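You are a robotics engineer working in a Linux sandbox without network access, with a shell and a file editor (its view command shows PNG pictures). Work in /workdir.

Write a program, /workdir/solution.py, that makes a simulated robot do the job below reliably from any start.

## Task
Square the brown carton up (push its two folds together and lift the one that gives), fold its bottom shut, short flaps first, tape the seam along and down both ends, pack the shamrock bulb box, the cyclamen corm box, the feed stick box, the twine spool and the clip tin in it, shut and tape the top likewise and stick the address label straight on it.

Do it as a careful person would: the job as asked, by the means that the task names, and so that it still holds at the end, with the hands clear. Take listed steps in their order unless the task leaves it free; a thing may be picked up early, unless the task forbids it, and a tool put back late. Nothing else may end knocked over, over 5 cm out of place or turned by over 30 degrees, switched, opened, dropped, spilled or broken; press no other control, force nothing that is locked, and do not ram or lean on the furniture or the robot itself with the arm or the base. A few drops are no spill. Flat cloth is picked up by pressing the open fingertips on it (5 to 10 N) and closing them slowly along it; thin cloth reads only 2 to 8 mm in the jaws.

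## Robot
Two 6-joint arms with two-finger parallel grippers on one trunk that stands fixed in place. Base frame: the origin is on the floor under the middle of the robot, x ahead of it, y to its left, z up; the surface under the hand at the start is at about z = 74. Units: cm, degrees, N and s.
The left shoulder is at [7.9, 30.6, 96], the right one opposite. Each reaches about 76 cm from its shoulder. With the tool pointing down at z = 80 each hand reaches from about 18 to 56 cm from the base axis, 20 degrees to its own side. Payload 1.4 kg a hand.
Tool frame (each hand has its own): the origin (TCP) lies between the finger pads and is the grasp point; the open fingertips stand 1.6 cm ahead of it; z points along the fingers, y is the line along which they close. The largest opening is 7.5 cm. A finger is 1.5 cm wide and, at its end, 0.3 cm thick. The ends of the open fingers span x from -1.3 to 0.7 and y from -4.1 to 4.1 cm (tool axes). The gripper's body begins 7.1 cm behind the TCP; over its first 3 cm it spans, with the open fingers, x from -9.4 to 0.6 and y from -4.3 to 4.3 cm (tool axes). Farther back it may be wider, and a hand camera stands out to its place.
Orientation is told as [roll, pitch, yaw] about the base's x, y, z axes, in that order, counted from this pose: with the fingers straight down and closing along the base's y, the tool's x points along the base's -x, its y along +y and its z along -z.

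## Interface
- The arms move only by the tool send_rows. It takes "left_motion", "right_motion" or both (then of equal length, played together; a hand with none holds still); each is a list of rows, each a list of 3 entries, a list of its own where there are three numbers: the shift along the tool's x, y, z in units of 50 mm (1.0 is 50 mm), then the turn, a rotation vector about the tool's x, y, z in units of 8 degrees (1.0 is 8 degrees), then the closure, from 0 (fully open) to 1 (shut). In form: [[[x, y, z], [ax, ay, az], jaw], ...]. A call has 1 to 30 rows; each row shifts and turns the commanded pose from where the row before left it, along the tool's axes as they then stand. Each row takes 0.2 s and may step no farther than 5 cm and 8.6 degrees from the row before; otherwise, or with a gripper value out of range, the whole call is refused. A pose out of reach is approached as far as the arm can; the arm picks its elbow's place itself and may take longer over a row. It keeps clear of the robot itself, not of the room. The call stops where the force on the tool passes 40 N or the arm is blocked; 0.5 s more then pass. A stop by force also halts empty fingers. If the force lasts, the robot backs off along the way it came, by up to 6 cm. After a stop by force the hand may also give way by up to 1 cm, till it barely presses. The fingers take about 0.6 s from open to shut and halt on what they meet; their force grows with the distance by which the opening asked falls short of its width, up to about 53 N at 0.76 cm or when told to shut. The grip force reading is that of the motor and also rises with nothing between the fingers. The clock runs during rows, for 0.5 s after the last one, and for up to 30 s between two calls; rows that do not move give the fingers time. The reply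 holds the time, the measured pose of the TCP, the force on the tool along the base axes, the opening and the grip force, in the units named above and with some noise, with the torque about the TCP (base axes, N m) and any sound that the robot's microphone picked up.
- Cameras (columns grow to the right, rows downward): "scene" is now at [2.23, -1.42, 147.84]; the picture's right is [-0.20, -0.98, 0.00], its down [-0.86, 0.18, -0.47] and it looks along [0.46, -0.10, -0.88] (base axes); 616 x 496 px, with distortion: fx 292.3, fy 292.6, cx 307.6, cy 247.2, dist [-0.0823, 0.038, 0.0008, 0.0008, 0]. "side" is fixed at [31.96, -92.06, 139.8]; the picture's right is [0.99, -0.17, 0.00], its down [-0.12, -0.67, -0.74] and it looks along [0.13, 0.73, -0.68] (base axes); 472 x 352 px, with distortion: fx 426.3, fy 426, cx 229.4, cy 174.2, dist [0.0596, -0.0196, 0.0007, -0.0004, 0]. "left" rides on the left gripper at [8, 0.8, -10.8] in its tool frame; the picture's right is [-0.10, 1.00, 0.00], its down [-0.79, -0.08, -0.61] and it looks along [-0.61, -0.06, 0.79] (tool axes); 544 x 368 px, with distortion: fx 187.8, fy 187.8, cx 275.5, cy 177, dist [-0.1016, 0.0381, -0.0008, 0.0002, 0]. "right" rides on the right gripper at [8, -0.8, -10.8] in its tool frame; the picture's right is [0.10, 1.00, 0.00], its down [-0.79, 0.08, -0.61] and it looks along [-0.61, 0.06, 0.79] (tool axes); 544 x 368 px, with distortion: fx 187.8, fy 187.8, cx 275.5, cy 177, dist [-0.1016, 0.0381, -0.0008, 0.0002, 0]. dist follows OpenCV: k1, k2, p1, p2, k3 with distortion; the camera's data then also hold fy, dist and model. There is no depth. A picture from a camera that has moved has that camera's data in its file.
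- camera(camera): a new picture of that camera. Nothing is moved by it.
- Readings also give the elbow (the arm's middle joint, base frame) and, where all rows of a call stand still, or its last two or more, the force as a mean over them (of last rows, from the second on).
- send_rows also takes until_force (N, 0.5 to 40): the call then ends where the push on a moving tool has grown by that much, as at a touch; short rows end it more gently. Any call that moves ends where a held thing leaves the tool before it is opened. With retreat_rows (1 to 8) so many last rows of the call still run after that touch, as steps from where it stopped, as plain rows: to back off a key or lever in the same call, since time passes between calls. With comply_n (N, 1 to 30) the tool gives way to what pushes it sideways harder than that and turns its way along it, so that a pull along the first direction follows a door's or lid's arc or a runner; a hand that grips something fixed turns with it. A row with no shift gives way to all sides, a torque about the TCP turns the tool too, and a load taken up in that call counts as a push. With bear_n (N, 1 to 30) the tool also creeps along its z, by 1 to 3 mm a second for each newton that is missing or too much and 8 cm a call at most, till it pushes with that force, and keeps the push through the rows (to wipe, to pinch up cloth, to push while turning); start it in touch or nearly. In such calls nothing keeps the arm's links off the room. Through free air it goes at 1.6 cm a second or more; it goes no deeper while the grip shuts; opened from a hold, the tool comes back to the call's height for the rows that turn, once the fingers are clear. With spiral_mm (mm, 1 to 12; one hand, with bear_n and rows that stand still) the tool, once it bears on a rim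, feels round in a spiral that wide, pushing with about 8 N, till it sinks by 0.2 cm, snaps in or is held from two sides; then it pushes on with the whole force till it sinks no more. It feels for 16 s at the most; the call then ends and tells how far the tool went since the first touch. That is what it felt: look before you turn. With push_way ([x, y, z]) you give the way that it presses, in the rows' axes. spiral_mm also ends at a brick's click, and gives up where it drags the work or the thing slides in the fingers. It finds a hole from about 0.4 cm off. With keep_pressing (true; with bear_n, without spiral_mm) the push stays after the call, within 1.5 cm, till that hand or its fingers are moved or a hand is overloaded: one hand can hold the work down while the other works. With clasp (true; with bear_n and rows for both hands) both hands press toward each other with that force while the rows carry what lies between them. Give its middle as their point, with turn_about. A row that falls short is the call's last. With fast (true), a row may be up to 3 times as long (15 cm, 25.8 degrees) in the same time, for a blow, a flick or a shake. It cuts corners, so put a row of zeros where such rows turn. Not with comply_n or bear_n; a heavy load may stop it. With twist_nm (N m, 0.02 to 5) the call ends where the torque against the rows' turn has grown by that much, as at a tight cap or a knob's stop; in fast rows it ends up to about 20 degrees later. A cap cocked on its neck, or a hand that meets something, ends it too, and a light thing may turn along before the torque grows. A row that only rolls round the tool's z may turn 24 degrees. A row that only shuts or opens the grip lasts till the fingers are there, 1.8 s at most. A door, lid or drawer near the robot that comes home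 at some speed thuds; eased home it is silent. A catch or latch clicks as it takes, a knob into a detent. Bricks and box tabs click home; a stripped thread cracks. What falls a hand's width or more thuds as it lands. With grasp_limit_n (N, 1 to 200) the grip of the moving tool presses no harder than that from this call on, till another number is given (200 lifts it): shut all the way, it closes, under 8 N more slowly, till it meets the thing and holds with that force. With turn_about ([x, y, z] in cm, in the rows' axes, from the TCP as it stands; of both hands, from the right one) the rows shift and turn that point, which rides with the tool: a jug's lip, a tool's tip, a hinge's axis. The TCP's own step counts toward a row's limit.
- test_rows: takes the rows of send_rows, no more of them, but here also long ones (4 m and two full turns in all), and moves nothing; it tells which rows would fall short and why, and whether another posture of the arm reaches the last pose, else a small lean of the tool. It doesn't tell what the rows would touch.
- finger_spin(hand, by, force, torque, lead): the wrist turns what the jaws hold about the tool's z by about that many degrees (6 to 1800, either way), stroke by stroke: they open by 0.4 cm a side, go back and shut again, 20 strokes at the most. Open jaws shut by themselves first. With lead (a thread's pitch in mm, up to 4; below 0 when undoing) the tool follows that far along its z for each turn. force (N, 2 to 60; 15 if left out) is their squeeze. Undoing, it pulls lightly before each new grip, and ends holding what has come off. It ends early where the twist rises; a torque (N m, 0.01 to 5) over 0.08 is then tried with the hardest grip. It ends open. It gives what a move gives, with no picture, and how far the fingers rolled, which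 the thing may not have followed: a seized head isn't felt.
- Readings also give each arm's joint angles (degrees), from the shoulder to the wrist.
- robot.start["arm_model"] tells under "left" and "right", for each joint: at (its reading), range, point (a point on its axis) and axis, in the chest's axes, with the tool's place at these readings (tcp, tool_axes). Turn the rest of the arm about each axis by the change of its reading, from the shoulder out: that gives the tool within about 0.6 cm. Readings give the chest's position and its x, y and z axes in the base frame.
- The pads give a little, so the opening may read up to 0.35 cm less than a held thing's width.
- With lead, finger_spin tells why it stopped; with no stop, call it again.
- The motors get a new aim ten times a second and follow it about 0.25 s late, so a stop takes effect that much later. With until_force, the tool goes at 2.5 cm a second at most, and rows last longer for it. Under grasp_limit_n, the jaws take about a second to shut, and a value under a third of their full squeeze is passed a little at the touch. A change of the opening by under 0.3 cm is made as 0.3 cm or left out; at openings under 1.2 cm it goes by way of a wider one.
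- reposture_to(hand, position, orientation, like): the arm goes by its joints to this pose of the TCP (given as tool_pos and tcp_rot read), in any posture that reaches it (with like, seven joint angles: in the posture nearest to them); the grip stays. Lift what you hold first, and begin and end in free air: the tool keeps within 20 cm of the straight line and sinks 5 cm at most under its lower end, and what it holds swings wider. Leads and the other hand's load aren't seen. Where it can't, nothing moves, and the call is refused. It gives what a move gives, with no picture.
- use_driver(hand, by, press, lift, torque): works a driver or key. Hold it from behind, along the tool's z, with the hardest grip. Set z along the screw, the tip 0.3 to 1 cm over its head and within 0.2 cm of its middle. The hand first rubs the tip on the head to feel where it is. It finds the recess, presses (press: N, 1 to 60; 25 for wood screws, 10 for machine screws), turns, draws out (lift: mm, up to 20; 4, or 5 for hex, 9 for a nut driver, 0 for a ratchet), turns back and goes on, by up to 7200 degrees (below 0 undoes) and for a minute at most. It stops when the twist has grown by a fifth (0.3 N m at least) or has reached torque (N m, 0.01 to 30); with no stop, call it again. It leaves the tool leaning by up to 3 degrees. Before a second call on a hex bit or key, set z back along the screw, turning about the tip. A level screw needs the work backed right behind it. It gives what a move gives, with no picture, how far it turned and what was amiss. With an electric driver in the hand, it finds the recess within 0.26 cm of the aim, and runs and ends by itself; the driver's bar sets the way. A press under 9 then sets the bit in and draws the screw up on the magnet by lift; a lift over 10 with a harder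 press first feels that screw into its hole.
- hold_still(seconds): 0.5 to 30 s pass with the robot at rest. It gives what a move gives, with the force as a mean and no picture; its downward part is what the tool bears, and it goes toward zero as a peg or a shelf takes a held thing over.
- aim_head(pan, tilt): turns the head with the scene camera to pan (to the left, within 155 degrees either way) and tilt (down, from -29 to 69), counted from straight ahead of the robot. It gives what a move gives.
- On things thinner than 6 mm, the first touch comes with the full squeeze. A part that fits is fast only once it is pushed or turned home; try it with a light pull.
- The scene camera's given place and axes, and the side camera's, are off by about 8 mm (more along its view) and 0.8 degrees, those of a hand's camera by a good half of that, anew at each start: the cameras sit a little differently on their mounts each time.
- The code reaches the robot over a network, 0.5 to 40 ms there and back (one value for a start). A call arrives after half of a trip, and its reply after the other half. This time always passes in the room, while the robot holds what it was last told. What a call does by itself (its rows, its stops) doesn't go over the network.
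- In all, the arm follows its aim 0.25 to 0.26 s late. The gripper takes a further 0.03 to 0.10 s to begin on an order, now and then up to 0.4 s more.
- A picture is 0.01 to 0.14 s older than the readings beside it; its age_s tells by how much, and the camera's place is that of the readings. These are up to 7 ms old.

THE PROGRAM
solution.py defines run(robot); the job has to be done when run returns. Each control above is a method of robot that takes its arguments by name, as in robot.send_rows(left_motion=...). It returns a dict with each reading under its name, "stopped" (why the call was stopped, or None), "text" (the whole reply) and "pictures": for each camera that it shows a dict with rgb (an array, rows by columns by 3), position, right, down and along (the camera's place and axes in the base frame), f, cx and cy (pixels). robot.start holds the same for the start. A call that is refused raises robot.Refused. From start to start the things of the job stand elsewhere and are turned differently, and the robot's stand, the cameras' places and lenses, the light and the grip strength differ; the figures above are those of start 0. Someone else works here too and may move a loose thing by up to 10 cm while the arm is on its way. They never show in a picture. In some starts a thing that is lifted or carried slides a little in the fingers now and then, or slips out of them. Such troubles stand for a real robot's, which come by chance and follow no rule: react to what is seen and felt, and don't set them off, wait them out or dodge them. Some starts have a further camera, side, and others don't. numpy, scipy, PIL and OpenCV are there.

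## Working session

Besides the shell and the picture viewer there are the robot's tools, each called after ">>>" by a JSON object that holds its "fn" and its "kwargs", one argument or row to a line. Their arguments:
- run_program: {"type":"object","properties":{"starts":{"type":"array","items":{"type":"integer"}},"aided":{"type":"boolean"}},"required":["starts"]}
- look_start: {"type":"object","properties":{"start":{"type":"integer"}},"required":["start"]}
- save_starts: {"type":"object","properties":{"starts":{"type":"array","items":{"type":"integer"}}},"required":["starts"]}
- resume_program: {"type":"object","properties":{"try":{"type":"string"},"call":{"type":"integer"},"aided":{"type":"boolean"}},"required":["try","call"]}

Start 0 reads:
clock: 0.0
left_tool_pos: [29.85, 39.73, 95.66]
left_tcp_rot: [1.0, 0.6, 0.1]
left_ft_force: [1.0, 0.1, -1.0]
left_torque: [0.04, 0.01, 0.01]
left_opening: 7.5
left_gripper_force: 0.1
left_joint angles: [-18.4, 6.3, 0.0, 103.4, 70.6, 91.2, -18.2]
left_elbow: [10.71, 31.49, 122.2]
right_tool_pos: [31.23, -24.2, 95.89]
right_tcp_rot: [0.6, -0.4, 0.0]
right_ft_force: [1.0, 0.0, 0.1]
right_torque: [0.04, -0.01, -0.01]
right_opening: 7.5
right_gripper_force: 0.1
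right_joint angles: [10.8, 6.2, 0.0, 102.8, 70.5, 89.5, 10.7]
right_elbow: [10.81, -29.09, 122.22]
chest position: [0.01, -0.01, 96.0]
chest axes: [[1.0, 0.0, 0.0], [0.0, 1.0, 0.0], [0.0, 0.0, 1.0]]
head pan, tilt: [-11.8, 61.6]
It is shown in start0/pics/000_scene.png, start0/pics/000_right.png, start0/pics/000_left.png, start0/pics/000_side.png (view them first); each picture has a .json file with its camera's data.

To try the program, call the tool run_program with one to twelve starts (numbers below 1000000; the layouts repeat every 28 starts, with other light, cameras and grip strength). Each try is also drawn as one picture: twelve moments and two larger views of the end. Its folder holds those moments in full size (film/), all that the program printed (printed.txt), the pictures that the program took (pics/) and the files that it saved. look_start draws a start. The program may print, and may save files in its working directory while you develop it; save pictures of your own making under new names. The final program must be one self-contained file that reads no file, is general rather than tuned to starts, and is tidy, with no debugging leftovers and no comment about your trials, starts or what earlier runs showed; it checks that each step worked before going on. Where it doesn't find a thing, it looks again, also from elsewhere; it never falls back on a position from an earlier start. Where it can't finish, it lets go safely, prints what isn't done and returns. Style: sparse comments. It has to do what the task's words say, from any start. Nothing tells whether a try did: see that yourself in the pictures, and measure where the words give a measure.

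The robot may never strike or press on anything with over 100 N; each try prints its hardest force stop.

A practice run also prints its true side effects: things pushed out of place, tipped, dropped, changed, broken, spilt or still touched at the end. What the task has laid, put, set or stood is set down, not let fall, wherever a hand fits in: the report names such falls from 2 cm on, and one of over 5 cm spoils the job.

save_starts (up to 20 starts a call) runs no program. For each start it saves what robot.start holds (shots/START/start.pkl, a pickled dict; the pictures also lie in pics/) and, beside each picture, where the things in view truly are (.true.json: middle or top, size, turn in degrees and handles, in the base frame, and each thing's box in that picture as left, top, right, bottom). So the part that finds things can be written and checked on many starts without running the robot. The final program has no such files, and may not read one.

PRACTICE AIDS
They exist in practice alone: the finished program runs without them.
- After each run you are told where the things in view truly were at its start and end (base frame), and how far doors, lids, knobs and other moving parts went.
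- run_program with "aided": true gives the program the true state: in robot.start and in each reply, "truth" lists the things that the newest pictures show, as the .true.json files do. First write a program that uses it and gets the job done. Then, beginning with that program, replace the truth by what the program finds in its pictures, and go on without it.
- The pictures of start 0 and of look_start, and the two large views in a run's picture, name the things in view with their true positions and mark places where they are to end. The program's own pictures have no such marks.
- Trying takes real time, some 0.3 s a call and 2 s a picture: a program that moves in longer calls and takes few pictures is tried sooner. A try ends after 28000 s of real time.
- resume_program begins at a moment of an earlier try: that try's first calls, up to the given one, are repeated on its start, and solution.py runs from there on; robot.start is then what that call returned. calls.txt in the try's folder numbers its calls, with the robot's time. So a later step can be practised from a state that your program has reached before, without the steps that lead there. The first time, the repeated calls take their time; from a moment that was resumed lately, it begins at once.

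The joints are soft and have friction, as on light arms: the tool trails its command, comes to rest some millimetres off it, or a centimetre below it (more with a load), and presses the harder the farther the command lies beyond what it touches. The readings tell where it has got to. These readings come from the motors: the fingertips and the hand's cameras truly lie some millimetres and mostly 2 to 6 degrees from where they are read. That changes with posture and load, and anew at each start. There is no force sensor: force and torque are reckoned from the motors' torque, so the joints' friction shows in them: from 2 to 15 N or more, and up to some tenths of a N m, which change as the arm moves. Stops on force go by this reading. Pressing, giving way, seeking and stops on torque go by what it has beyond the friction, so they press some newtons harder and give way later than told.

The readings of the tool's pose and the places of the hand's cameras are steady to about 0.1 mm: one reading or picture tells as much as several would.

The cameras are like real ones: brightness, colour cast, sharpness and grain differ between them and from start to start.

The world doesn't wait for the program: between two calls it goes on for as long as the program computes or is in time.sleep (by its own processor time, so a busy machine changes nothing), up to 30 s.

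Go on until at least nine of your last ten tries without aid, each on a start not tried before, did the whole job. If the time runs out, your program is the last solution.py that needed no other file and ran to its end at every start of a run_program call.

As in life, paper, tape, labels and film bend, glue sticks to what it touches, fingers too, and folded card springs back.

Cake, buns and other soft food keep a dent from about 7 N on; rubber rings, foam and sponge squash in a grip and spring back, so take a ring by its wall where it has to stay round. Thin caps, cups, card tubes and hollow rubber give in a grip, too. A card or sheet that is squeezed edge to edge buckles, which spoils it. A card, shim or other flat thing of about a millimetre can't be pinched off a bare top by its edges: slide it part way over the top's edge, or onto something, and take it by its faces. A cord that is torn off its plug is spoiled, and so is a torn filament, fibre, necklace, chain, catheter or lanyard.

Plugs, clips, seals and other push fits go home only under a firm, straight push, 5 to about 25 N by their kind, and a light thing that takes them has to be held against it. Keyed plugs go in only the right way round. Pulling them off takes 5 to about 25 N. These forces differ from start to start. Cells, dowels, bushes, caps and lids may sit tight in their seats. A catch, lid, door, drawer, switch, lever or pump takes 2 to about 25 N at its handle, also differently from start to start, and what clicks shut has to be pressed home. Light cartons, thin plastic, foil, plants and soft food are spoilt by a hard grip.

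```bash
cd /workdir; ls -laR . | head -60; nproc; free -g; python3 -c "import numpy, scipy, cv2, PIL; print(numpy.__version__, scipy.__version__, cv2.__version__, PIL.__version__)"; python3 --version; pip list 2>/dev/null
```

```text
.:
total 16
drwxr-xr-x  4 agent agent 4096 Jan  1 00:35 .
drwxr-xr-x 22 root  root  4096 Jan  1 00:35 ..
drwxr-xr-x  2 agent agent 4096 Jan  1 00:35 pics
drwxr-xr-x  3 agent agent 4096 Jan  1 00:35 start0

./pics:
total 8
drwxr-xr-x 2 agent agent 4096 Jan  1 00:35 .
drwxr-xr-x 4 agent agent 4096 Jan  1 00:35 ..

./start0:
total 12
drwxr-xr-x 3 agent agent 4096 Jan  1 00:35 .
drwxr-xr-x 4 agent agent 4096 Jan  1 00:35 ..
drwxr-xr-x 2 agent agent 4096 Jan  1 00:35 pics

./start0/pics:
total 1212
drwxr-xr-x 2 agent agent   4096 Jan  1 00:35 .
drwxr-xr-x 3 agent agent   4096 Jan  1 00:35 ..
-rw-r--r-- 1 agent agent    274 Jan  1  1970 000_left.json
-rw-r--r-- 1 agent agent 302437 Jan  1  1970 000_left.png
-rw-r--r-- 1 agent agent    276 Jan  1  1970 000_right.json
-rw-r--r-- 1 agent agent 288443 Jan  1  1970 000_right.png
-rw-r--r-- 1 agent agent    272 Jan  1  1970 000_scene.json
-rw-r--r-- 1 agent agent 378914 Jan  1  1970 000_scene.png
-rw-r--r-- 1 agent agent    275 Jan  1  1970 000_side.json
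-rw-r--r-- 1 agent agent 238187 Jan  1  1970 000_side.png
2
               total        used        free      shared  buff/cache   available
Mem:               3           0           3           0           0           3
Swap:              0           0           0
2.3.5 1.16.1 4.12.0 12.3.0
Python 3.13.15
```

View /workdir/start0/pics/000_scene.png

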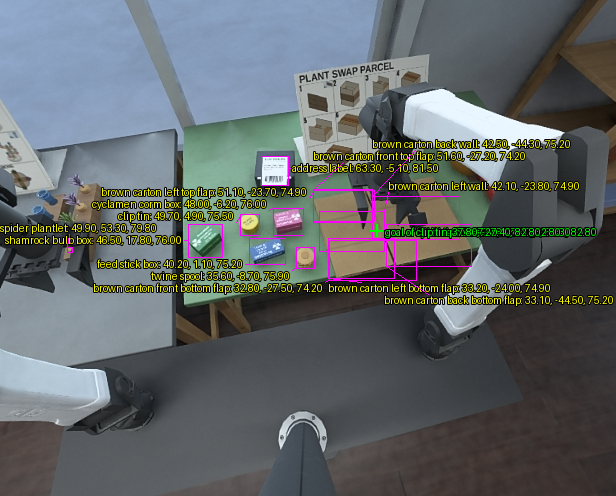

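View /workdir/start0/pics/000_side.png

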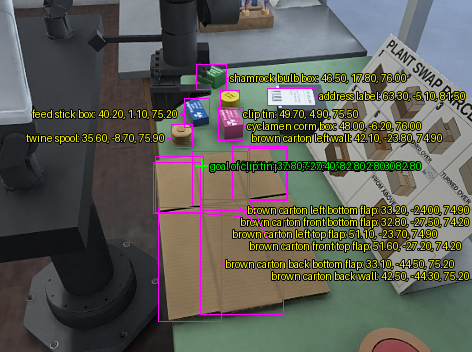

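View /workdir/start0/pics/000_left.png

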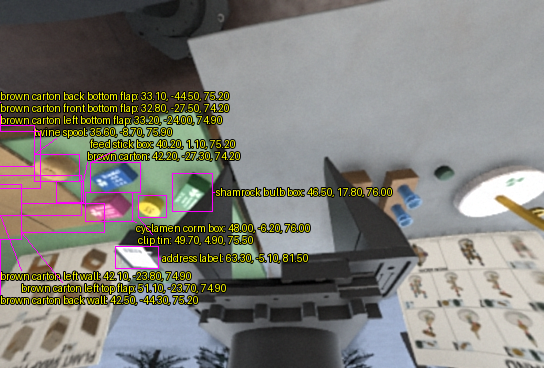

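View /workdir/start0/pics/000_right.png

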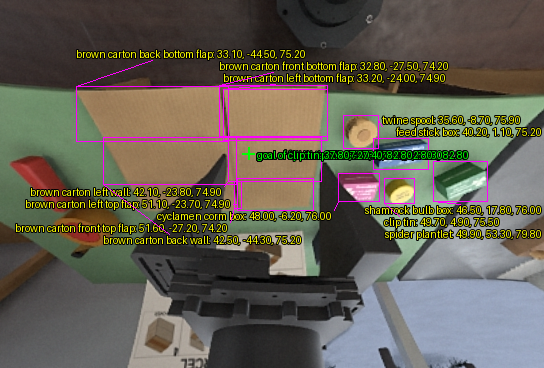

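>>> {"fn": "save_starts", "kwargs": {
  "starts": [0,1,2,3,4,5,6,7,8,9,10,11,12,13]
}}

```text
shots/0: start.pkl, pics/000_scene.true.json, pics/000_right.true.json, pics/000_left.true.json, pics/000_side.true.json
shots/1: start.pkl, pics/000_scene.true.json, pics/000_right.true.json, pics/000_left.true.json, pics/000_side.true.json
shots/2: start.pkl, pics/000_scene.true.json, pics/000_right.true.json, pics/000_left.true.json, pics/000_side.true.json
shots/3: start.pkl, pics/000_scene.true.json, pics/000_right.true.json, pics/000_left.true.json, pics/000_side.true.json
shots/4: start.pkl, pics/000_scene.true.json, pics/000_right.true.json, pics/000_left.true.json, pics/000_side.true.json
shots/5: start.pkl, pics/000_scene.true.json, pics/000_right.true.json, pics/000_left.true.json, pics/000_side.true.json
shots/6: start.pkl, pics/000_scene.true.json, pics/000_right.true.json, pics/000_left.true.json, pics/000_side.true.json
shots/7: start.pkl, pics/000_scene.true.json, pics/000_right.true.json, pics/000_left.true.json, pics/000_side.true.json
shots/8: start.pkl, pics/000_scene.true.json, pics/000_right.true.json, pics/000_left.true.json, pics/000_side.true.json
shots/9: start.pkl, pics/000_scene.true.json, pics/000_right.true.json, pics/000_left.true.json, pics/000_side.true.json
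shots/10: start.pkl, pics/000_scene.true.json, pics/000_right.true.json, pics/000_left.true.json, pics/000_side.true.json
shots/11: start.pkl, pics/000_scene.true.json, pics/000_right.true.json, pics/000_left.true.json, pics/000_side.true.json
shots/12: start.pkl, pics/000_scene.true.json, pics/000_right.true.json, pics/000_left.true.json, pics/000_side.true.json
shots/13: start.pkl, pics/000_scene.true.json, pics/000_right.true.json, pics/000_left.true.json, pics/000_side.true.json
```

```bash
cd /workdir; cat start0/pics/*.json; ls -R shots | head -40
```

```text
{"position": [22.06, 40.36, 106.59], "right": [0.0963, 0.9952, 0.0164], "down": [0.7934, -0.0867, 0.6025], "along": [0.6011, -0.0451, -0.798], "f": 187.8, "cx": 275.5, "cy": 177.0, "fy": 187.8, "dist": [-0.1016, 0.0381, -0.0008, 0.0002, 0], "model": "radial", "age_s": 0.03}{"position": [23.22, -25.12, 106.61], "right": [-0.0973, 0.9952, 0.0102], "down": [0.7827, 0.0703, 0.6183], "along": [0.6147, 0.0682, -0.7858], "f": 187.8, "cx": 275.5, "cy": 177.0, "fy": 187.8, "dist": [-0.1016, 0.0381, -0.0008, 0.0002, 0], "model": "radial", "age_s": 0.028}{"position": [2.23, -1.42, 147.84], "right": [-0.2037, -0.979, 0.0], "down": [-0.8616, 0.1793, -0.4749], "along": [0.4649, -0.0967, -0.8801], "f": 292.3, "cx": 307.6, "cy": 247.2, "fy": 292.6, "dist": [-0.0823, 0.038, 0.0008, 0.0008, 0], "model": "radial", "age_s": 0.024}{"position": [31.96, -92.06, 139.8], "right": [0.9851, -0.1721, 0.0], "down": [-0.1164, -0.6662, -0.7367], "along": [0.1268, 0.7257, -0.6763], "f": 426.3, "cx": 229.4, "cy": 174.2, "fy": 426.0, "dist": [0.0596, -0.0196, 0.0007, -0.0004, 0], "model": "radial", "age_s": 0.045}shots:
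0
1
10
11
12
13
2
3
4
5
6
7
8
9

shots/0:
pics
start.pkl

shots/0/pics:
000_left.json
000_left.png
000_left.true.json
000_right.json
000_right.png
000_right.true.json
000_scene.json
000_scene.png
000_scene.true.json
000_side.json
000_side.png
000_side.true.json

shots/1:
pics
start.pkl

shots/1/pics:
000_left.json
```

```bash
cd /workdir; cat shots/0/pics/000_scene.true.json; echo; python3 -c "
import pickle,pprint
d=pickle.load(open('shots/0/start.pkl','rb'))
for k,v in d.items():
    if k=='pictures':
        for c,p in v.items(): print(c,{kk:(vv if kk!='rgb' else vv.shape) for kk,vv in p.items()})
    else:
        print(k,':'); pprint.pprint(v,width=200)
"
```

```text
{"time_s": 0.0, "things": [{"name": "brown carton", "centre": [42.2, -27.3, 74.2], "size": [24.0, 10.1, 0.4], "yaw": -89.0, "tilt": 0, "foot_top_z": [74.0, 74.3]}, {"name": "shamrock bulb box", "centre": [46.5, 17.8, 76.0], "size": [7.5, 4.8, 4.0], "yaw": -52.0, "tilt": 0, "foot_top_z": [74.0, 78.0], "box": [188, 224, 222, 257]}, {"name": "brown carton inside", "top": [37.8, -27.4, 82.8], "size": [22.8, 15.8], "yaw": -89.0}, {"name": "cyclamen corm box", "centre": [48.0, -6.2, 76.0], "size": [7.5, 4.8, 4.0], "yaw": 93.0, "tilt": 0, "foot_top_z": [74.0, 78.0], "box": [273, 208, 303, 235]}, {"name": "feed stick box", "centre": [40.2, 1.1, 75.2], "size": [9.0, 4.2, 2.4], "yaw": 100.0, "tilt": 0, "foot_top_z": [74.0, 76.4], "box": [249, 238, 285, 264]}, {"name": "twine spool", "centre": [35.6, -8.7, 75.9], "size": [4.8, 4.8, 3.8], "yaw": -150.0, "tilt": 0, "foot_top_z": [74.0, 77.8], "box": [296, 247, 314, 268]}, {"name": "clip tin", "centre": [49.7, 4.9, 75.5], "size": [5.4, 5.4, 3.0], "yaw": -59.0, "tilt": 0, "foot_top_z": [74.0, 77.0], "box": [240, 214, 259, 235]}, {"name": "address label", "centre": [63.3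, -5.1, 81.5], "size": [7.6, 11.4, 0.0], "yaw": -101.0, "tilt": 0, "foot_top_z": [81.4, 81.6], "box": [261, 156, 288, 185]}, {"name": "brown carton left bottom flap", "centre": [33.2, -24.0, 74.9], "handles": [[29.7, -26.8, 75.0]], "moves": "turns", "axis": [0.02, -1.0, 0.03], "pivot": [37.5, -23.9, 74.9], "now": 0.0, "shut_open": [90.0, 0.0], "box": [328, 238, 394, 278]}, {"name": "brown carton front bottom flap", "centre": [32.8, -27.5, 74.2], "handles": [[29.3, -23.7, 74.2]], "moves": "turns", "axis": [-0.02, 1.0, 0.0], "pivot": [37.1, -27.4, 74.2], "now": 0.0, "shut_open": [90.0, 0.0], "box": [329, 240, 416, 280]}, {"name": "brown carton left wall", "centre": [42.1, -23.8, 74.9], "moves": "turns", "axis": [-1.0, -0.02, 0.0], "pivot": [42.3, -32.3, 75.0], "now": 2.0, "shut_open": [90.0, 0.0], "box": [319, 211, 384, 251]}, {"name": "brown carton back bottom flap", "centre": [33.1, -44.5, 75.2], "handles": [[29.7, -48.5, 75.2]], "moves": "turns", "axis": [0.02, -1.0, 0.0], "pivot": [37.5, -44.4, 75.2], "now": 0.0, "shut_open": [90.0, 0.0], "box": [386, 224, 471, 266]}, {"name": "brown carton left top flap", "centre": [51.1, -23.7, 74.9], "handles": [[54.6, -23.6, 74.9]], "moves": "turns", "axis": [-0.02, 1.0, -0.03], "pivot": [46.8, -23.7, 74.9], "now": 0.0, "shut_open": [90.0, 0.0], "box": [313, 189, 372, 222]}, {"name": "spider plantlet", "centre": [49.9, 53.3, 79.8], "size": [4.5, 4.8, 10.3], "yaw": 90.0, "tilt": 0, "foot_top_z": [74.7, 85.0], "box": [67, 247, 72, 252]}, {"name": "brown carton front top flap", "centre": [51.6, -27.2, 74.2], "handles": [[55.1, -27.1, 74.2]], "moves": "turns", "axis": [0.02, -1.0, 0.0], "pivot": [47.3, -27.2, 74.2], "now": 0.0, "shut_open": [90.0, 0.0], "box": [313, 190, 374, 221]}, {"name": "brown carton back wall", "centre": [42.5, -44.3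, 75.2], "moves": "turns", "axis": [-1.0, -0.02, 0.0], "pivot": [42.7, -56.3, 75.0], "now": 178.0, "shut_open": [90.0, 0.0], "box": [372, 196, 459, 239]}]}
stopped :
None
text :
('clock: 0.0\n'
 'left_tool_pos: [29.85, 39.73, 95.66]\n'
 'left_tcp_rot: [1.0, 0.6, 0.1]\n'
 'left_ft_force: [1.0, 0.1, -1.0]\n'
 'left_torque: [0.04, 0.01, 0.01]\n'
 'left_opening: 7.5\n'
 'left_gripper_force: 0.1\n'
 'left_joint angles: [-18.4, 6.3, 0.0, 103.4, 70.6, 91.2, -18.2]\n'
 'left_elbow: [10.71, 31.49, 122.2]\n'
 'right_tool_pos: [31.23, -24.2, 95.89]\n'
 'right_tcp_rot: [0.6, -0.4, 0.0]\n'
 'right_ft_force: [1.0, 0.0, 0.1]\n'
 'right_torque: [0.04, -0.01, -0.01]\n'
 'right_opening: 7.5\n'
 'right_gripper_force: 0.1\n'
 'right_joint angles: [10.8, 6.2, 0.0, 102.8, 70.5, 89.5, 10.7]\n'
 'right_elbow: [10.81, -29.09, 122.22]\n'
 'chest position: [0.01, -0.01, 96.0]\n'
 'chest axes: [[1.0, 0.0, 0.0], [0.0, 1.0, 0.0], [0.0, 0.0, 1.0]]\n'
 'head pan, tilt: [-11.8, 61.6]')
clock :
0.0
left_tool_pos :
[29.85, 39.73, 95.66]
left_tcp_rot :
[1.0, 0.6, 0.1]
left_ft_force :
[1.0, 0.1, -1.0]
left_torque :
[0.04, 0.01, 0.01]
left_opening :
7.5
left_gripper_force :
0.1
left_joint angles :
[-18.4, 6.3, 0.0, 103.4, 70.6, 91.2, -18.2]
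left_elbow :
[10.71, 31.49, 122.2]
right_tool_pos :
[31.23, -24.2, 95.89]
right_tcp_rot :
[0.6, -0.4, 0.0]
right_ft_force :
[1.0, 0.0, 0.1]
right_torque :
[0.04, -0.01, -0.01]
right_opening :
7.5
right_gripper_force :
0.1
right_joint angles :
[10.8, 6.2, 0.0, 102.8, 70.5, 89.5, 10.7]
right_elbow :
[10.81, -29.09, 122.22]
chest position :
[0.01, -0.01, 96.0]
chest axes :
[[1.0, 0.0, 0.0], [0.0, 1.0, 0.0], [0.0, 0.0, 1.0]]
head pan, tilt :
[-11.8, 61.6]
scene {'position': array([  2.23,  -1.42, 147.84]), 'right': array([-0.2037, -0.979 ,  0.    ]), 'down': array([-0.8616,  0.1793, -0.4749]), 'along': array([ 0.4649, -0.0967, -0.8801]), 'f': 292.3, 'cx': 307.6, 'cy': 247.2, 'fy': 292.6, 'dist': array([-0.0823,  0.038 ,  0.0008,  0.0008,  0.    ]), 'model': 'radial', 'age_s': 0.024, 'rgb': (496, 616, 3)}
right {'position': array([ 23.22, -25.12, 106.61]), 'right': array([-0.0973,  0.9952,  0.0102]), 'down': array([0.7827, 0.0703, 0.6183]), 'along': array([ 0.6147,  0.0682, -0.7858]), 'f': 187.8, 'cx': 275.5, 'cy': 177.0, 'fy': 187.8, 'dist': array([-0.1016,  0.0381, -0.0008,  0.0002,  0.    ]), 'model': 'radial', 'age_s': 0.028, 'rgb': (368, 544, 3)}
left {'position': array([ 22.06,  40.36, 106.59]), 'right': array([0.0963, 0.9952, 0.0164]), 'down': array([ 0.7934, -0.0867,  0.6025]), 'along': array([ 0.6011, -0.0451, -0.798 ]), 'f': 187.8, 'cx': 275.5, 'cy': 177.0, 'fy': 187.8, 'dist': array([-0.1016,  0.0381, -0.0008,  0.0002,  0.    ]), 'model': 'radial', 'age_s': 0.03, 'rgb': (368, 544, 3)}
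side {'position': array([ 31.96, -92.06, 139.8 ]), 'right': array([ 0.9851, -0.1721,  0.    ]), 'down': array([-0.1164, -0.6662, -0.7367]), 'along': array([ 0.1268,  0.7257, -0.6763]), 'f': 426.3, 'cx': 229.4, 'cy': 174.2, 'fy': 426.0, 'dist': array([ 0.0596, -0.0196,  0.0007, -0.0004,  0.    ]), 'model': 'radial', 'age_s': 0.045, 'rgb': (352, 472, 3)}
arm_model :
{'left': {'at': [-18.37, 6.3, 0.0, 103.37, 70.6, 91.16, -18.24],
          'axis': [[0.0, 0.0, -1.0], [-0.3152, 0.949, 0.0], [0.0, 0.0, 0.0], [-0.3152, 0.949, 0.0], [-0.3152, 0.949, 0.0], [0.949, 0.3152, -0.0047], [0.0109, -0.0178, 0.9998]],
          'point': [[6.0, 30.0, -4.09], [7.9, 30.63, 0.0], [7.9, 30.63, 0.0], [10.65, 31.54, 26.24], [34.46, 39.45, 23.64], [38.18, 40.69, 16.22], [34.39, 39.5, 12.71]],
          'range': [[-148.0, 173.0], [-88.0, 118.0], [0.0, 0.0], [2.0, 175.0], [-88.0, 88.0], [2.0, 178.0], [-118.0, 118.0]],
          'slides': [False, False, False, False, False, False, False],
          'tcp': [29.85, 39.73, -0.34],
          'tool_axes': [[-0.9999, -0.0023, 0.0109], [-0.0021, 0.9998, 0.0178], [-0.0109, 0.0178, -0.9998]]},
 'right': {'at': [10.78, 6.24, 0.0, 102.77, 70.49, 89.45, 10.74],
           'axis': [[0.0, 0.0, 1.0], [-0.187, 0.9824, 0.0], [0.0, 0.0, 0.0], [-0.187, 0.9824, 0.0], [-0.187, 0.9824, 0.0], [-0.9823, -0.187, -0.0087], [0.0067, 0.011, -0.9999]],
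           'point': [[6.0, -30.0, -4.09], [7.96, -29.62, 0.0], [7.96, -29.62, 0.0], [10.78, -29.09, 26.24], [35.46, -24.39, 23.94], [39.4, -23.64, 16.57], [35.54, -24.34, 13.01]],
           'range': [[-148.0, 173.0], [-88.0, 118.0], [0.0, 0.0], [2.0, 175.0], [-88.0, 88.0], [2.0, 178.0], [-118.0, 118.0]],
           'slides': [False, False, False, False, False, False, False],
           'tcp': [31.23, -24.2, -0.12],
           'tool_axes': [[-1.0, -0.0006, -0.0068], [-0.0007, 0.9999, 0.011], [0.0067, 0.011, -0.9999]]}}
```

>>> {"fn": "save_starts", "kwargs": {
  "starts": [14,15,16,17,18,19,20,21,22,23,24,25,26,27]
}}

```text
shots/14: start.pkl, pics/000_scene.true.json, pics/000_right.true.json, pics/000_left.true.json, pics/000_side.true.json
shots/15: start.pkl, pics/000_scene.true.json, pics/000_right.true.json, pics/000_left.true.json, pics/000_side.true.json
shots/16: start.pkl, pics/000_scene.true.json, pics/000_right.true.json, pics/000_left.true.json, pics/000_side.true.json
shots/17: start.pkl, pics/000_scene.true.json, pics/000_right.true.json, pics/000_left.true.json, pics/000_side.true.json
shots/18: start.pkl, pics/000_scene.true.json, pics/000_right.true.json, pics/000_left.true.json, pics/000_side.true.json
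shots/19: start.pkl, pics/000_scene.true.json, pics/000_right.true.json, pics/000_left.true.json, pics/000_side.true.json
shots/20: start.pkl, pics/000_scene.true.json, pics/000_right.true.json, pics/000_left.true.json, pics/000_side.true.json
shots/21: start.pkl, pics/000_scene.true.json, pics/000_right.true.json, pics/000_left.true.json, pics/000_side.true.json
shots/22: start.pkl, pics/000_scene.true.json, pics/000_right.true.json, pics/000_left.true.json, pics/000_side.true.json
shots/23: start.pkl, pics/000_scene.true.json, pics/000_right.true.json, pics/000_left.true.json, pics/000_side.true.json
shots/24: start.pkl, pics/000_scene.true.json, pics/000_right.true.json, pics/000_left.true.json, pics/000_side.true.json
shots/25: start.pkl, pics/000_scene.true.json, pics/000_right.true.json, pics/000_left.true.json, pics/000_side.true.json
shots/26: start.pkl, pics/000_scene.true.json, pics/000_right.true.json, pics/000_left.true.json, pics/000_side.true.json
shots/27: start.pkl, pics/000_scene.true.json, pics/000_right.true.json, pics/000_left.true.json, pics/000_side.true.json
```

```bash
cd /workdir; mkdir -p tools v; cat > tools/ls_starts.py <<'E'
import json,glob,pickle,os
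for s in range(28):
    T={}
    for f in glob.glob(f'shots/{s}/pics/*.true.json'):
        for t in json.load(open(f))['things']: T[t['name']]=t
    d=pickle.load(open(f'shots/{s}/start.pkl','rb'))
    print('== start',s,list(d['pictures']),d['left_tool_pos'],d['right_tool_pos'],d['head pan, tilt'],d['chest position'])
    for n,t in sorted(T.items()):
        if 'flap' in n or 'wall' in n: continue
        print('   ',n,t.get('centre',t.get('top')),t.get('size'),t.get('yaw'),t.get('tilt'),t.get('foot_top_z'), t.get('handles',''))
E
python3 tools/ls_starts.py | head -150
python3 -c "
from PIL import Image
for c,k in (('scene',3),('side',3),('right',3)):
    im=Image.open(f'shots/0/pics/000_{c}.png'); im.resize((im.width*k,im.height*k),Image.LANCZOS).save(f'v/{c}.png')
"
```

```text
== start 0 ['scene', 'right', 'left', 'side'] [29.85, 39.73, 95.66] [31.23, -24.2, 95.89] [-11.8, 61.6] [0.01, -0.01, 96.0]
    address label [63.3, -5.1, 81.5] [7.6, 11.4, 0.0] -101.0 0 [81.4, 81.6] 
    brown carton [42.2, -27.3, 74.2] [24.0, 10.1, 0.4] -89.0 0 [74.0, 74.3] 
    brown carton inside [37.8, -27.4, 82.8] [22.8, 15.8] -89.0 None None 
    clip tin [49.7, 4.9, 75.5] [5.4, 5.4, 3.0] -59.0 0 [74.0, 77.0] 
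    cyclamen corm box [48.0, -6.2, 76.0] [7.5, 4.8, 4.0] 93.0 0 [74.0, 78.0] 
    feed stick box [40.2, 1.1, 75.2] [9.0, 4.2, 2.4] 100.0 0 [74.0, 76.4] 
    shamrock bulb box [46.5, 17.8, 76.0] [7.5, 4.8, 4.0] -52.0 0 [74.0, 78.0] 
    spider plantlet [49.9, 53.3, 79.8] [4.5, 4.8, 10.3] 90.0 0 [74.7, 85.0] 
    twine spool [35.6, -8.7, 75.9] [4.8, 4.8, 3.8] -150.0 0 [74.0, 77.8] 
== start 1 ['scene', 'right', 'left', 'side'] [32.63, 21.92, 95.87] [32.06, -9.08, 95.87] [11.5, 57.0] [-0.01, -0.01, 95.99]
    address label [54.6, 17.4, 81.5] [7.6, 11.4, 0.0] -67.0 0 [81.4, 81.6] 
    brown carton inside [42.0, -8.8, 82.8] [22.8, 15.8] -107.0 None None 
    clip tin [42.0, 26.0, 75.5] [5.4, 5.4, 3.0] -90.0 0 [74.0, 77.0] 
    cyclamen corm box [41.7, 11.7, 76.0] [7.5, 4.8, 4.0] -35.0 0 [74.0, 78.0] 
    feed stick box [41.4, 38.5, 75.2] [9.0, 4.2, 2.4] 9.0 0 [74.0, 76.4] 
    label feeder [57.0, 18.4, 77.7] [12.0, 11.8, 7.5] -67.0 0 [74.0, 81.5] 
    shamrock bulb box [29.9, 14.8, 76.0] [7.5, 4.8, 4.0] 151.0 0 [74.0, 78.0] 
    twine spool [73.2, 20.1, 75.9] [4.8, 4.8, 3.8] -72.0 0 [74.0, 77.8] 
== start 2 ['scene', 'right', 'left', 'side'] [27.88, 43.47, 95.61] [35.44, -17.3, 95.81] [-8.8, 53.1] [-0.0, 0.0, 96.01]
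    address label [67.8, -2.4, 81.5] [7.6, 11.4, 0.0] -113.0 0 [81.4, 81.6] 
    brown carton inside [47.6, -21.7, 82.8] [22.8, 15.8] -97.0 None None 
    clip tin [71.7, 20.4, 75.5] [5.4, 5.4, 3.0] -76.0 0 [74.0, 77.0] 
    cyclamen corm box [48.9, 2.1, 76.0] [7.5, 4.8, 4.0] -167.0 0 [74.0, 78.0] 
    feed stick box [55.7, 10.1, 75.2] [9.0, 4.2, 2.4] -175.0 0 [74.0, 76.4] 
    shamrock bulb box [59.7, 20.5, 76.0] [7.5, 4.8, 4.0] 99.0 0 [74.0, 78.0] 
    spider plantlet [54.9, 58.3, 79.8] [4.5, 4.8, 10.3] 90.0 0 [74.7, 85.0] 
    twine spool [55.4, -5.6, 75.9] [4.8, 4.8, 3.8] -93.0 0 [74.0, 77.8] 
== start 3 ['scene', 'right', 'left', 'side'] [26.4, 45.7, 101.17] [30.96, -13.09, 100.3] [-1.1, 50.1] [-0.01, -0.01, 95.99]
    address label [64.7, 3.5, 81.5] [7.6, 11.4, 0.0] -85.0 0 [81.4, 81.6] 
    brown carton inside [47.2, -16.4, 82.8] [22.8, 15.8] -88.0 None None 
    clip tin [69.1, 16.1, 75.5] [5.4, 5.4, 3.0] -35.0 0 [74.0, 77.0] 
    cyclamen corm box [46.9, 2.3, 76.0] [7.5, 4.8, 4.0] 136.0 0 [74.0, 78.0] 
    feed stick box [53.0, 13.9, 75.2] [9.0, 4.2, 2.4] 5.0 0 [74.0, 76.4] 
    shamrock bulb box [60.2, 28.1, 76.0] [7.5, 4.8, 4.0] 102.0 0 [74.0, 78.0] 
    spider plantlet [54.8, 63.3, 79.8] [4.5, 4.8, 10.3] 90.0 0 [74.7, 85.0] 
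    twine spool [51.3, 21.6, 75.9] [4.8, 4.8, 3.8] -7.0 0 [74.0, 77.8] 
== start 4 ['scene', 'right', 'left', 'side'] [28.58, 56.84, 95.91] [32.05, -9.29, 95.85] [-5.3, 66.8] [0.01, 0.01, 96.01]
    address label [59.0, 14.0, 81.5] [7.6, 11.4, 0.0] -90.0 0 [81.4, 81.6] 
    brown carton [49.5, -6.5, 74.2] [24.0, 10.1, 0.4] -90.0 0 [74.0, 74.3] 
    brown carton inside [45.0, -6.5, 82.8] [22.8, 15.8] -90.0 None None 
    clip tin [39.6, 13.8, 75.5] [5.4, 5.4, 3.0] -174.0 0 [74.0, 77.0] 
    cyclamen corm box [58.4, 27.0, 76.0] [7.5, 4.8, 4.0] 121.0 0 [74.0, 78.0] 
    feed stick box [41.2, 25.3, 75.2] [9.0, 4.2, 2.4] 130.0 0 [74.0, 76.4] 
    shamrock bulb box [50.2, 33.1, 76.0] [7.5, 4.8, 4.0] 86.0 0 [74.0, 78.0] 
    spider plantlet [49.9, 73.3, 79.8] [4.5, 4.8, 10.3] 90.0 0 [74.7, 85.0] 
    twine spool [69.4, 27.5, 75.9] [4.8, 4.8, 3.8] 145.0 0 [74.0, 77.8] 
== start 5 ['scene', 'right', 'left', 'side'] [37.62, 24.62, 95.51] [26.76, -5.9, 95.83] [16.1, 49.7] [0.0, 0.0, 95.99]
    address label [59.0, 14.0, 81.5] [7.6, 11.4, 0.0] -90.0 0 [81.4, 81.6] 
    brown carton inside [45.0, -6.5, 82.8] [22.8, 15.8] -90.0 None None 
    clip tin [48.1, 18.3, 75.5] [5.4, 5.4, 3.0] -79.0 0 [74.0, 77.0] 
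    cyclamen corm box [42.3, 31.1, 76.0] [7.5, 4.8, 4.0] -64.0 0 [74.0, 78.0] 
    feed stick box [33.5, 32.5, 75.2] [9.0, 4.2, 2.4] -106.0 0 [74.0, 76.4] 
    label feeder [61.6, 14.0, 77.7] [12.0, 11.8, 7.5] -90.0 0 [74.0, 81.5] 
    shamrock bulb box [36.1, 16.7, 76.0] [7.5, 4.8, 4.0] 100.0 0 [74.0, 78.0] 
    twine spool [54.3, 35.0, 75.9] [4.8, 4.8, 3.8] -68.0 0 [74.0, 77.8] 
== start 6 ['scene', 'right', 'left', 'side'] [30.15, 39.54, 95.73] [29.28, -26.55, 101.15] [-9.2, 58.7] [0.0, -0.0, 96.01]
    address label [57.8, -2.8, 81.5] [7.6, 11.4, 0.0] -85.0 0 [81.4, 81.6] 
    brown carton [35.5, -26.9, 74.2] [24.0, 10.1, 0.4] -71.0 0 [74.0, 74.3] 
    brown carton inside [31.2, -28.4, 82.8] [22.8, 15.8] -71.0 None None 
    clip tin [63.1, 8.6, 75.5] [5.4, 5.4, 3.0] 84.0 0 [74.0, 77.0] 
    cyclamen corm box [41.5, -6.5, 76.0] [7.5, 4.8, 4.0] -94.0 0 [74.0, 78.0] 
    feed stick box [43.1, 2.5, 75.2] [9.0, 4.2, 2.4] 167.0 0 [74.0, 76.4] 
    shamrock bulb box [31.5, 3.8, 76.0] [7.5, 4.8, 4.0] 163.0 0 [74.0, 78.0] 
    spider plantlet [51.9, 53.3, 79.8] [4.5, 4.8, 10.3] 90.0 0 [74.7, 85.0] 
    twine spool [41.1, 12.5, 75.9] [4.8, 4.8, 3.8] -65.0 0 [74.0, 77.8] 
== start 7 ['scene', 'right', 'left', 'side'] [26.49, 45.99, 100.49] [25.5, -9.59, 100.42] [2.1, 54.3] [0.01, 0.01, 95.99]
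    address label [64.0, 4.0, 81.5] [7.6, 11.4, 0.0] -90.0 0 [81.4, 81.6] 
    brown carton inside [50.0, -16.5, 82.8] [22.8, 15.8] -90.0 None None 
    clip tin [63.5, 24.3, 75.5] [5.4, 5.4, 3.0] 62.0 0 [74.0, 77.0] 
    cyclamen corm box [51.5, 3.5, 76.0] [7.5, 4.8, 4.0] -94.0 0 [74.0, 78.0] 
    feed stick box [41.7, 5.8, 75.2] [9.0, 4.2, 2.4] -128.0 0 [74.0, 76.4] 
    shamrock bulb box [40.9, 22.1, 76.0] [7.5, 4.8, 4.0] 21.0 0 [74.0, 78.0] 
    spider plantlet [61.8, 63.3, 79.8] [4.5, 4.8, 10.3] 90.0 0 [74.7, 85.0] 
    twine spool [51.0, 23.6, 75.9] [4.8, 4.8, 3.8] 97.0 0 [74.0, 77.8] 
== start 8 ['scene', 'right', 'left', 'side'] [26.37, 46.48, 98.4] [29.77, -15.09, 102.07] [6.5, 51.4] [-0.01, -0.01, 96.0]
    address label [60.2, 8.6, 81.5] [7.6, 11.4, 0.0] -95.0 0 [81.4, 81.6] 
    brown carton [48.2, -15.7, 74.2] [24.0, 10.1, 0.4] -67.0 0 [74.0, 74.3] 
    brown carton inside [44.1, -17.4, 82.8] [22.8, 15.8] -67.0 None None 
    clip tin [54.4, 25.6, 75.5] [5.4, 5.4, 3.0] -22.0 0 [74.0, 77.0] 
    cyclamen corm box [36.6, 17.3, 76.0] [7.5, 4.8, 4.0] 165.0 0 [74.0, 78.0] 
    feed stick box [36.3, 4.7, 75.2] [9.0, 4.2, 2.4] 81.0 0 [74.0, 76.4] 
    shamrock bulb box [43.4, 31.4, 76.0] [7.5, 4.8, 4.0] -11.0 0 [74.0, 78.0] 
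    spider plantlet [49.8, 68.3, 79.8] [4.5, 4.8, 10.3] 90.0 0 [74.7, 85.0] 
    twine spool [50.9, 8.7, 75.9] [4.8, 4.8, 3.8] 70.0 0 [74.0, 77.8] 
== start 9 ['scene', 'right', 'left', 'side'] [26.75, 45.33, 95.66] [34.47, -19.26, 95.83] [-3.3, 61.4] [-0.0, 0.0, 96.01]
    address label [53.4, 9.4, 81.5] [7.6, 11.4, 0.0] -98.0 0 [81.4, 81.6] 
    brown carton [37.0, -19.0, 74.2] [24.0, 10.1, 0.4] -73.0 0 [74.0, 74.3] 
    brown carton inside [32.7, -20.3, 82.8] [22.8, 15.8] -73.0 None None 
    clip tin [62.5, 21.8, 75.5] [5.4, 5.4, 3.0] 86.0 0 [74.0, 77.0] 
    cyclamen corm box [30.2, 27.9, 76.0] [7.5, 4.8, 4.0] -170.0 0 [74.0, 78.0] 
    feed stick box [41.3, 13.0, 75.2] [9.0, 4.2, 2.4] 34.0 0 [74.0, 76.4] 
    shamrock bulb box [37.9, 1.1, 76.0] [7.5, 4.8, 4.0] 152.0 0 [74.0, 78.0] 
    twine spool [52.2, 25.0, 75.9] [4.8, 4.8, 3.8] -69.0 0 [74.0, 77.8] 
== start 10 ['scene', 'right', 'left', 'side'] [32.62, 8.06, 95.82] [27.37, -18.8, 101.86] [-10.2, 61.1] [0.0, -0.01, 96.01]
    address label [54.1, -1.2, 81.5] [7.6, 11.4, 0.0] -84.0 0 [81.4, 81.6] 
    brown carton inside [41.5, -21.9, 82.8] [22.8, 15.8] -115.0 None None 
    clip tin [36.5, -0.5, 75.5] [5.4, 5.4, 3.0] -180.0 0 [74.0, 77.0] 
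    cyclamen corm box [45.5, -0.8, 76.0] [7.5, 4.8, 4.0] -97.0 0 [74.0, 78.0] 
    feed stick box [45.0, 13.6, 75.2] [9.0, 4.2, 2.4] -137.0 0 [74.0, 76.4] 
    label feeder [56.6, -0.9, 77.7] [12.0, 11.8, 7.5] -84.0 0 [74.0, 81.5] 
    shamrock bulb box [28.7, -3.9, 76.0] [7.5, 4.8, 4.0] -74.0 0 [74.0, 78.0] 
    twine spool [31.5, 12.3, 75.9] [4.8, 4.8, 3.8] 20.0 0 [74.0, 77.8] 
== start 11 ['scene', 'right', 'left', 'side'] [27.53, 44.79, 98.45] [29.01, -16.54, 99.78] [-10.7, 64.8] [-0.01, -0.03, 96.0]
    address label [53.1, 8.0, 81.5] [7.6, 11.4, 0.0] -84.0 0 [81.4, 81.6] 
    brown carton [46.9, -20.2, 74.2] [24.0, 10.1, 0.4] -79.0 0 [74.0, 74.3] 
    brown carton inside [42.5, -21.1, 82.8] [22.8, 15.8] -79.0 None None 
    clip tin [59.3, 20.2, 75.5] [5.4, 5.4, 3.0] -136.0 0 [74.0, 77.0] 
    cyclamen corm box [43.5, 8.4, 76.0] [7.5, 4.8, 4.0] -118.0 0 [74.0, 78.0] 
    feed stick box [47.8, 24.8, 75.2] [9.0, 4.2, 2.4] 171.0 0 [74.0, 76.4] 
    shamrock bulb box [37.0, -0.4, 76.0] [7.5, 4.8, 4.0] 172.0 0 [74.0, 78.0] 
    spider plantlet [49.9, 63.3, 79.8] [4.5, 4.8, 10.3] 90.0 0 [74.7, 85.0] 
    twine spool [36.7, 19.1, 75.9] [4.8, 4.8, 3.8] 98.0 0 [74.0, 77.8] 
== start 12 ['scene', 'right', 'left', 'side'] [28.74, 42.5, 100.28] [33.9, -20.19, 95.86] [0.6, 49.1] [0.02, 0.0, 96.0]
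    address label [62.0, 4.5, 81.5] [7.6, 11.4, 0.0] -87.0 0 [81.4, 81.6] 
    brown carton [48.8, -24.5, 74.2] [24.0, 10.1, 0.4] -89.0 0 [74.0, 74.3] 
    brown carton inside [44.3, -24.6, 82.8] [22.8, 15.8] -89.0 None None 
    clip tin [43.0, 7.8, 75.5] [5.4, 5.4, 3.0] -4.0 0 [74.0, 77.0] 
    cyclamen corm box [52.9, -3.2, 76.0] [7.5, 4.8, 4.0] -85.0 0 [74.0, 78.0] 
    feed stick box [44.7, 16.2, 75.2] [9.0, 4.2, 2.4] -8.0 0 [74.0, 76.4] 
    shamrock bulb box [43.8, -1.5, 76.0] [7.5, 4.8, 4.0] -69.0 0 [74.0, 78.0] 
    twine spool [55.8, 20.2, 75.9] [4.8, 4.8, 3.8] 106.0 0 [74.0, 77.8] 
== start 13 ['scene', 'right', 'left', 'side'] [29.34, 41.27, 95.98] [28.69, -17.36, 99.89] [-14.0, 56.7] [0.0, 0.01, 96.0]
    address label [59.0, -6.0, 81.5] [7.6, 11.4, 0.0] -90.0 0 [81.4, 81.6] 
    blue vial [51.5, 64.0, 78.1] [3.0, 2.9, 7.2] 90.0 0 [74.5, 81.7] 
    brown carton inside [50.2, -27.6, 82.8] [22.8, 15.8] -100.0 None None 
    clip tin [47.2, 6.9, 75.5] [5.4, 5.4, 3.0] 53.0 0 [74.0, 77.0] 
    cuttings block [60.5, 53.5, 76.1] [5.6, 26.0, 4.2] -90.0 0 [74.0, 78.2] 
    cyclamen corm box [67.8, 10.3, 76.0] [7.5, 4.8, 4.0] -106.0 0 [74.0, 78.0] 
    feed stick box [56.5, 16.1, 75.2] [9.0, 4.2, 2.4] -157.0 0 [74.0, 76.4] 
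    purple cutting [64.0, 53.8, 79.8] [4.9, 4.2, 10.2] 90.0 0 [74.7, 84.9] 
    shamrock bulb box [43.9, -8.2, 76.0] [7.5, 4.8, 4.0] -149.0 0 [74.0, 78.0] 
    spider plantlet [56.9, 53.3, 79.8] [4.5, 4.8, 10.3] 90.0 0 [74.7, 85.0] 
    twine spool [38.8, 0.6, 75.9] [4.8, 4.8, 3.8] 63.0 0 [74.0, 77.8] 
== start 14 ['scene', 'right', 'left', 'side'] [32.77, 21.98, 95.82] [26.8, -5.46, 95.8] [10.8, 54.8] [0.02, -0.02, 96.0]
    address label [59.0, 14.0, 81.5] [7.6, 11.4, 0.0] -90.0 0 [81.4, 81.6] 
    brown carton inside [45.0, -6.5, 82.8] [22.8, 15.8] -90.0 None None 
    clip tin [36.1, 30.4, 75.5] [5.4, 5.4, 3.0] 97.0 0 [74.0, 77.0] 
    cyclamen corm box [38.9, 14.9, 76.0] [7.5, 4.8, 4.0] 86.0 0 [74.0, 78.0] 
    feed stick box [48.8, 15.8, 75.2] [9.0, 4.2, 2.4] -148.0 0 [74.0, 76.4] 
    label feeder [61.6, 14.0, 77.7] [12.0, 11.8, 7.5] -90.0 0 [74.0, 81.5] 
    shamrock bulb box [45.3, 34.2, 76.0] [7.5, 4.8, 4.0] -69.0 0 [74.0, 78.0] 
    twine spool [67.1, 26.5, 75.9] [4.8, 4.8, 3.8] -1.0 0 [74.0, 77.8] 
== start 15 ['scene', 'right', 'left', 'side'] [25.19, 47.58, 100.68] [25.88, -8.37, 100.18] [8.1, 56.1] [0.01, -0.02, 95.99]
    address label [58.3, 9.4, 81.5] [7.6, 11.4, 0.0] -90.0 0 [81.4, 81.6] 
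    brown carton [52.3, -14.2, 74.2] [24.0, 10.1, 0.4] -112.0 0 [74.0, 74.3] 
    brown carton inside [48.2, -12.6, 82.8] [22.8, 15.8] -112.0 None None 
    clip tin [46.2, 15.7, 75.5] [5.4, 5.4, 3.0] 58.0 0 [74.0, 77.0] 
    cyclamen corm box [58.7, 29.8, 76.0] [7.5, 4.8, 4.0] -146.0 0 [74.0, 78.0] 
    feed stick box [40.0, 29.7, 75.2] [9.0, 4.2, 2.4] -144.0 0 [74.0, 76.4] 
```

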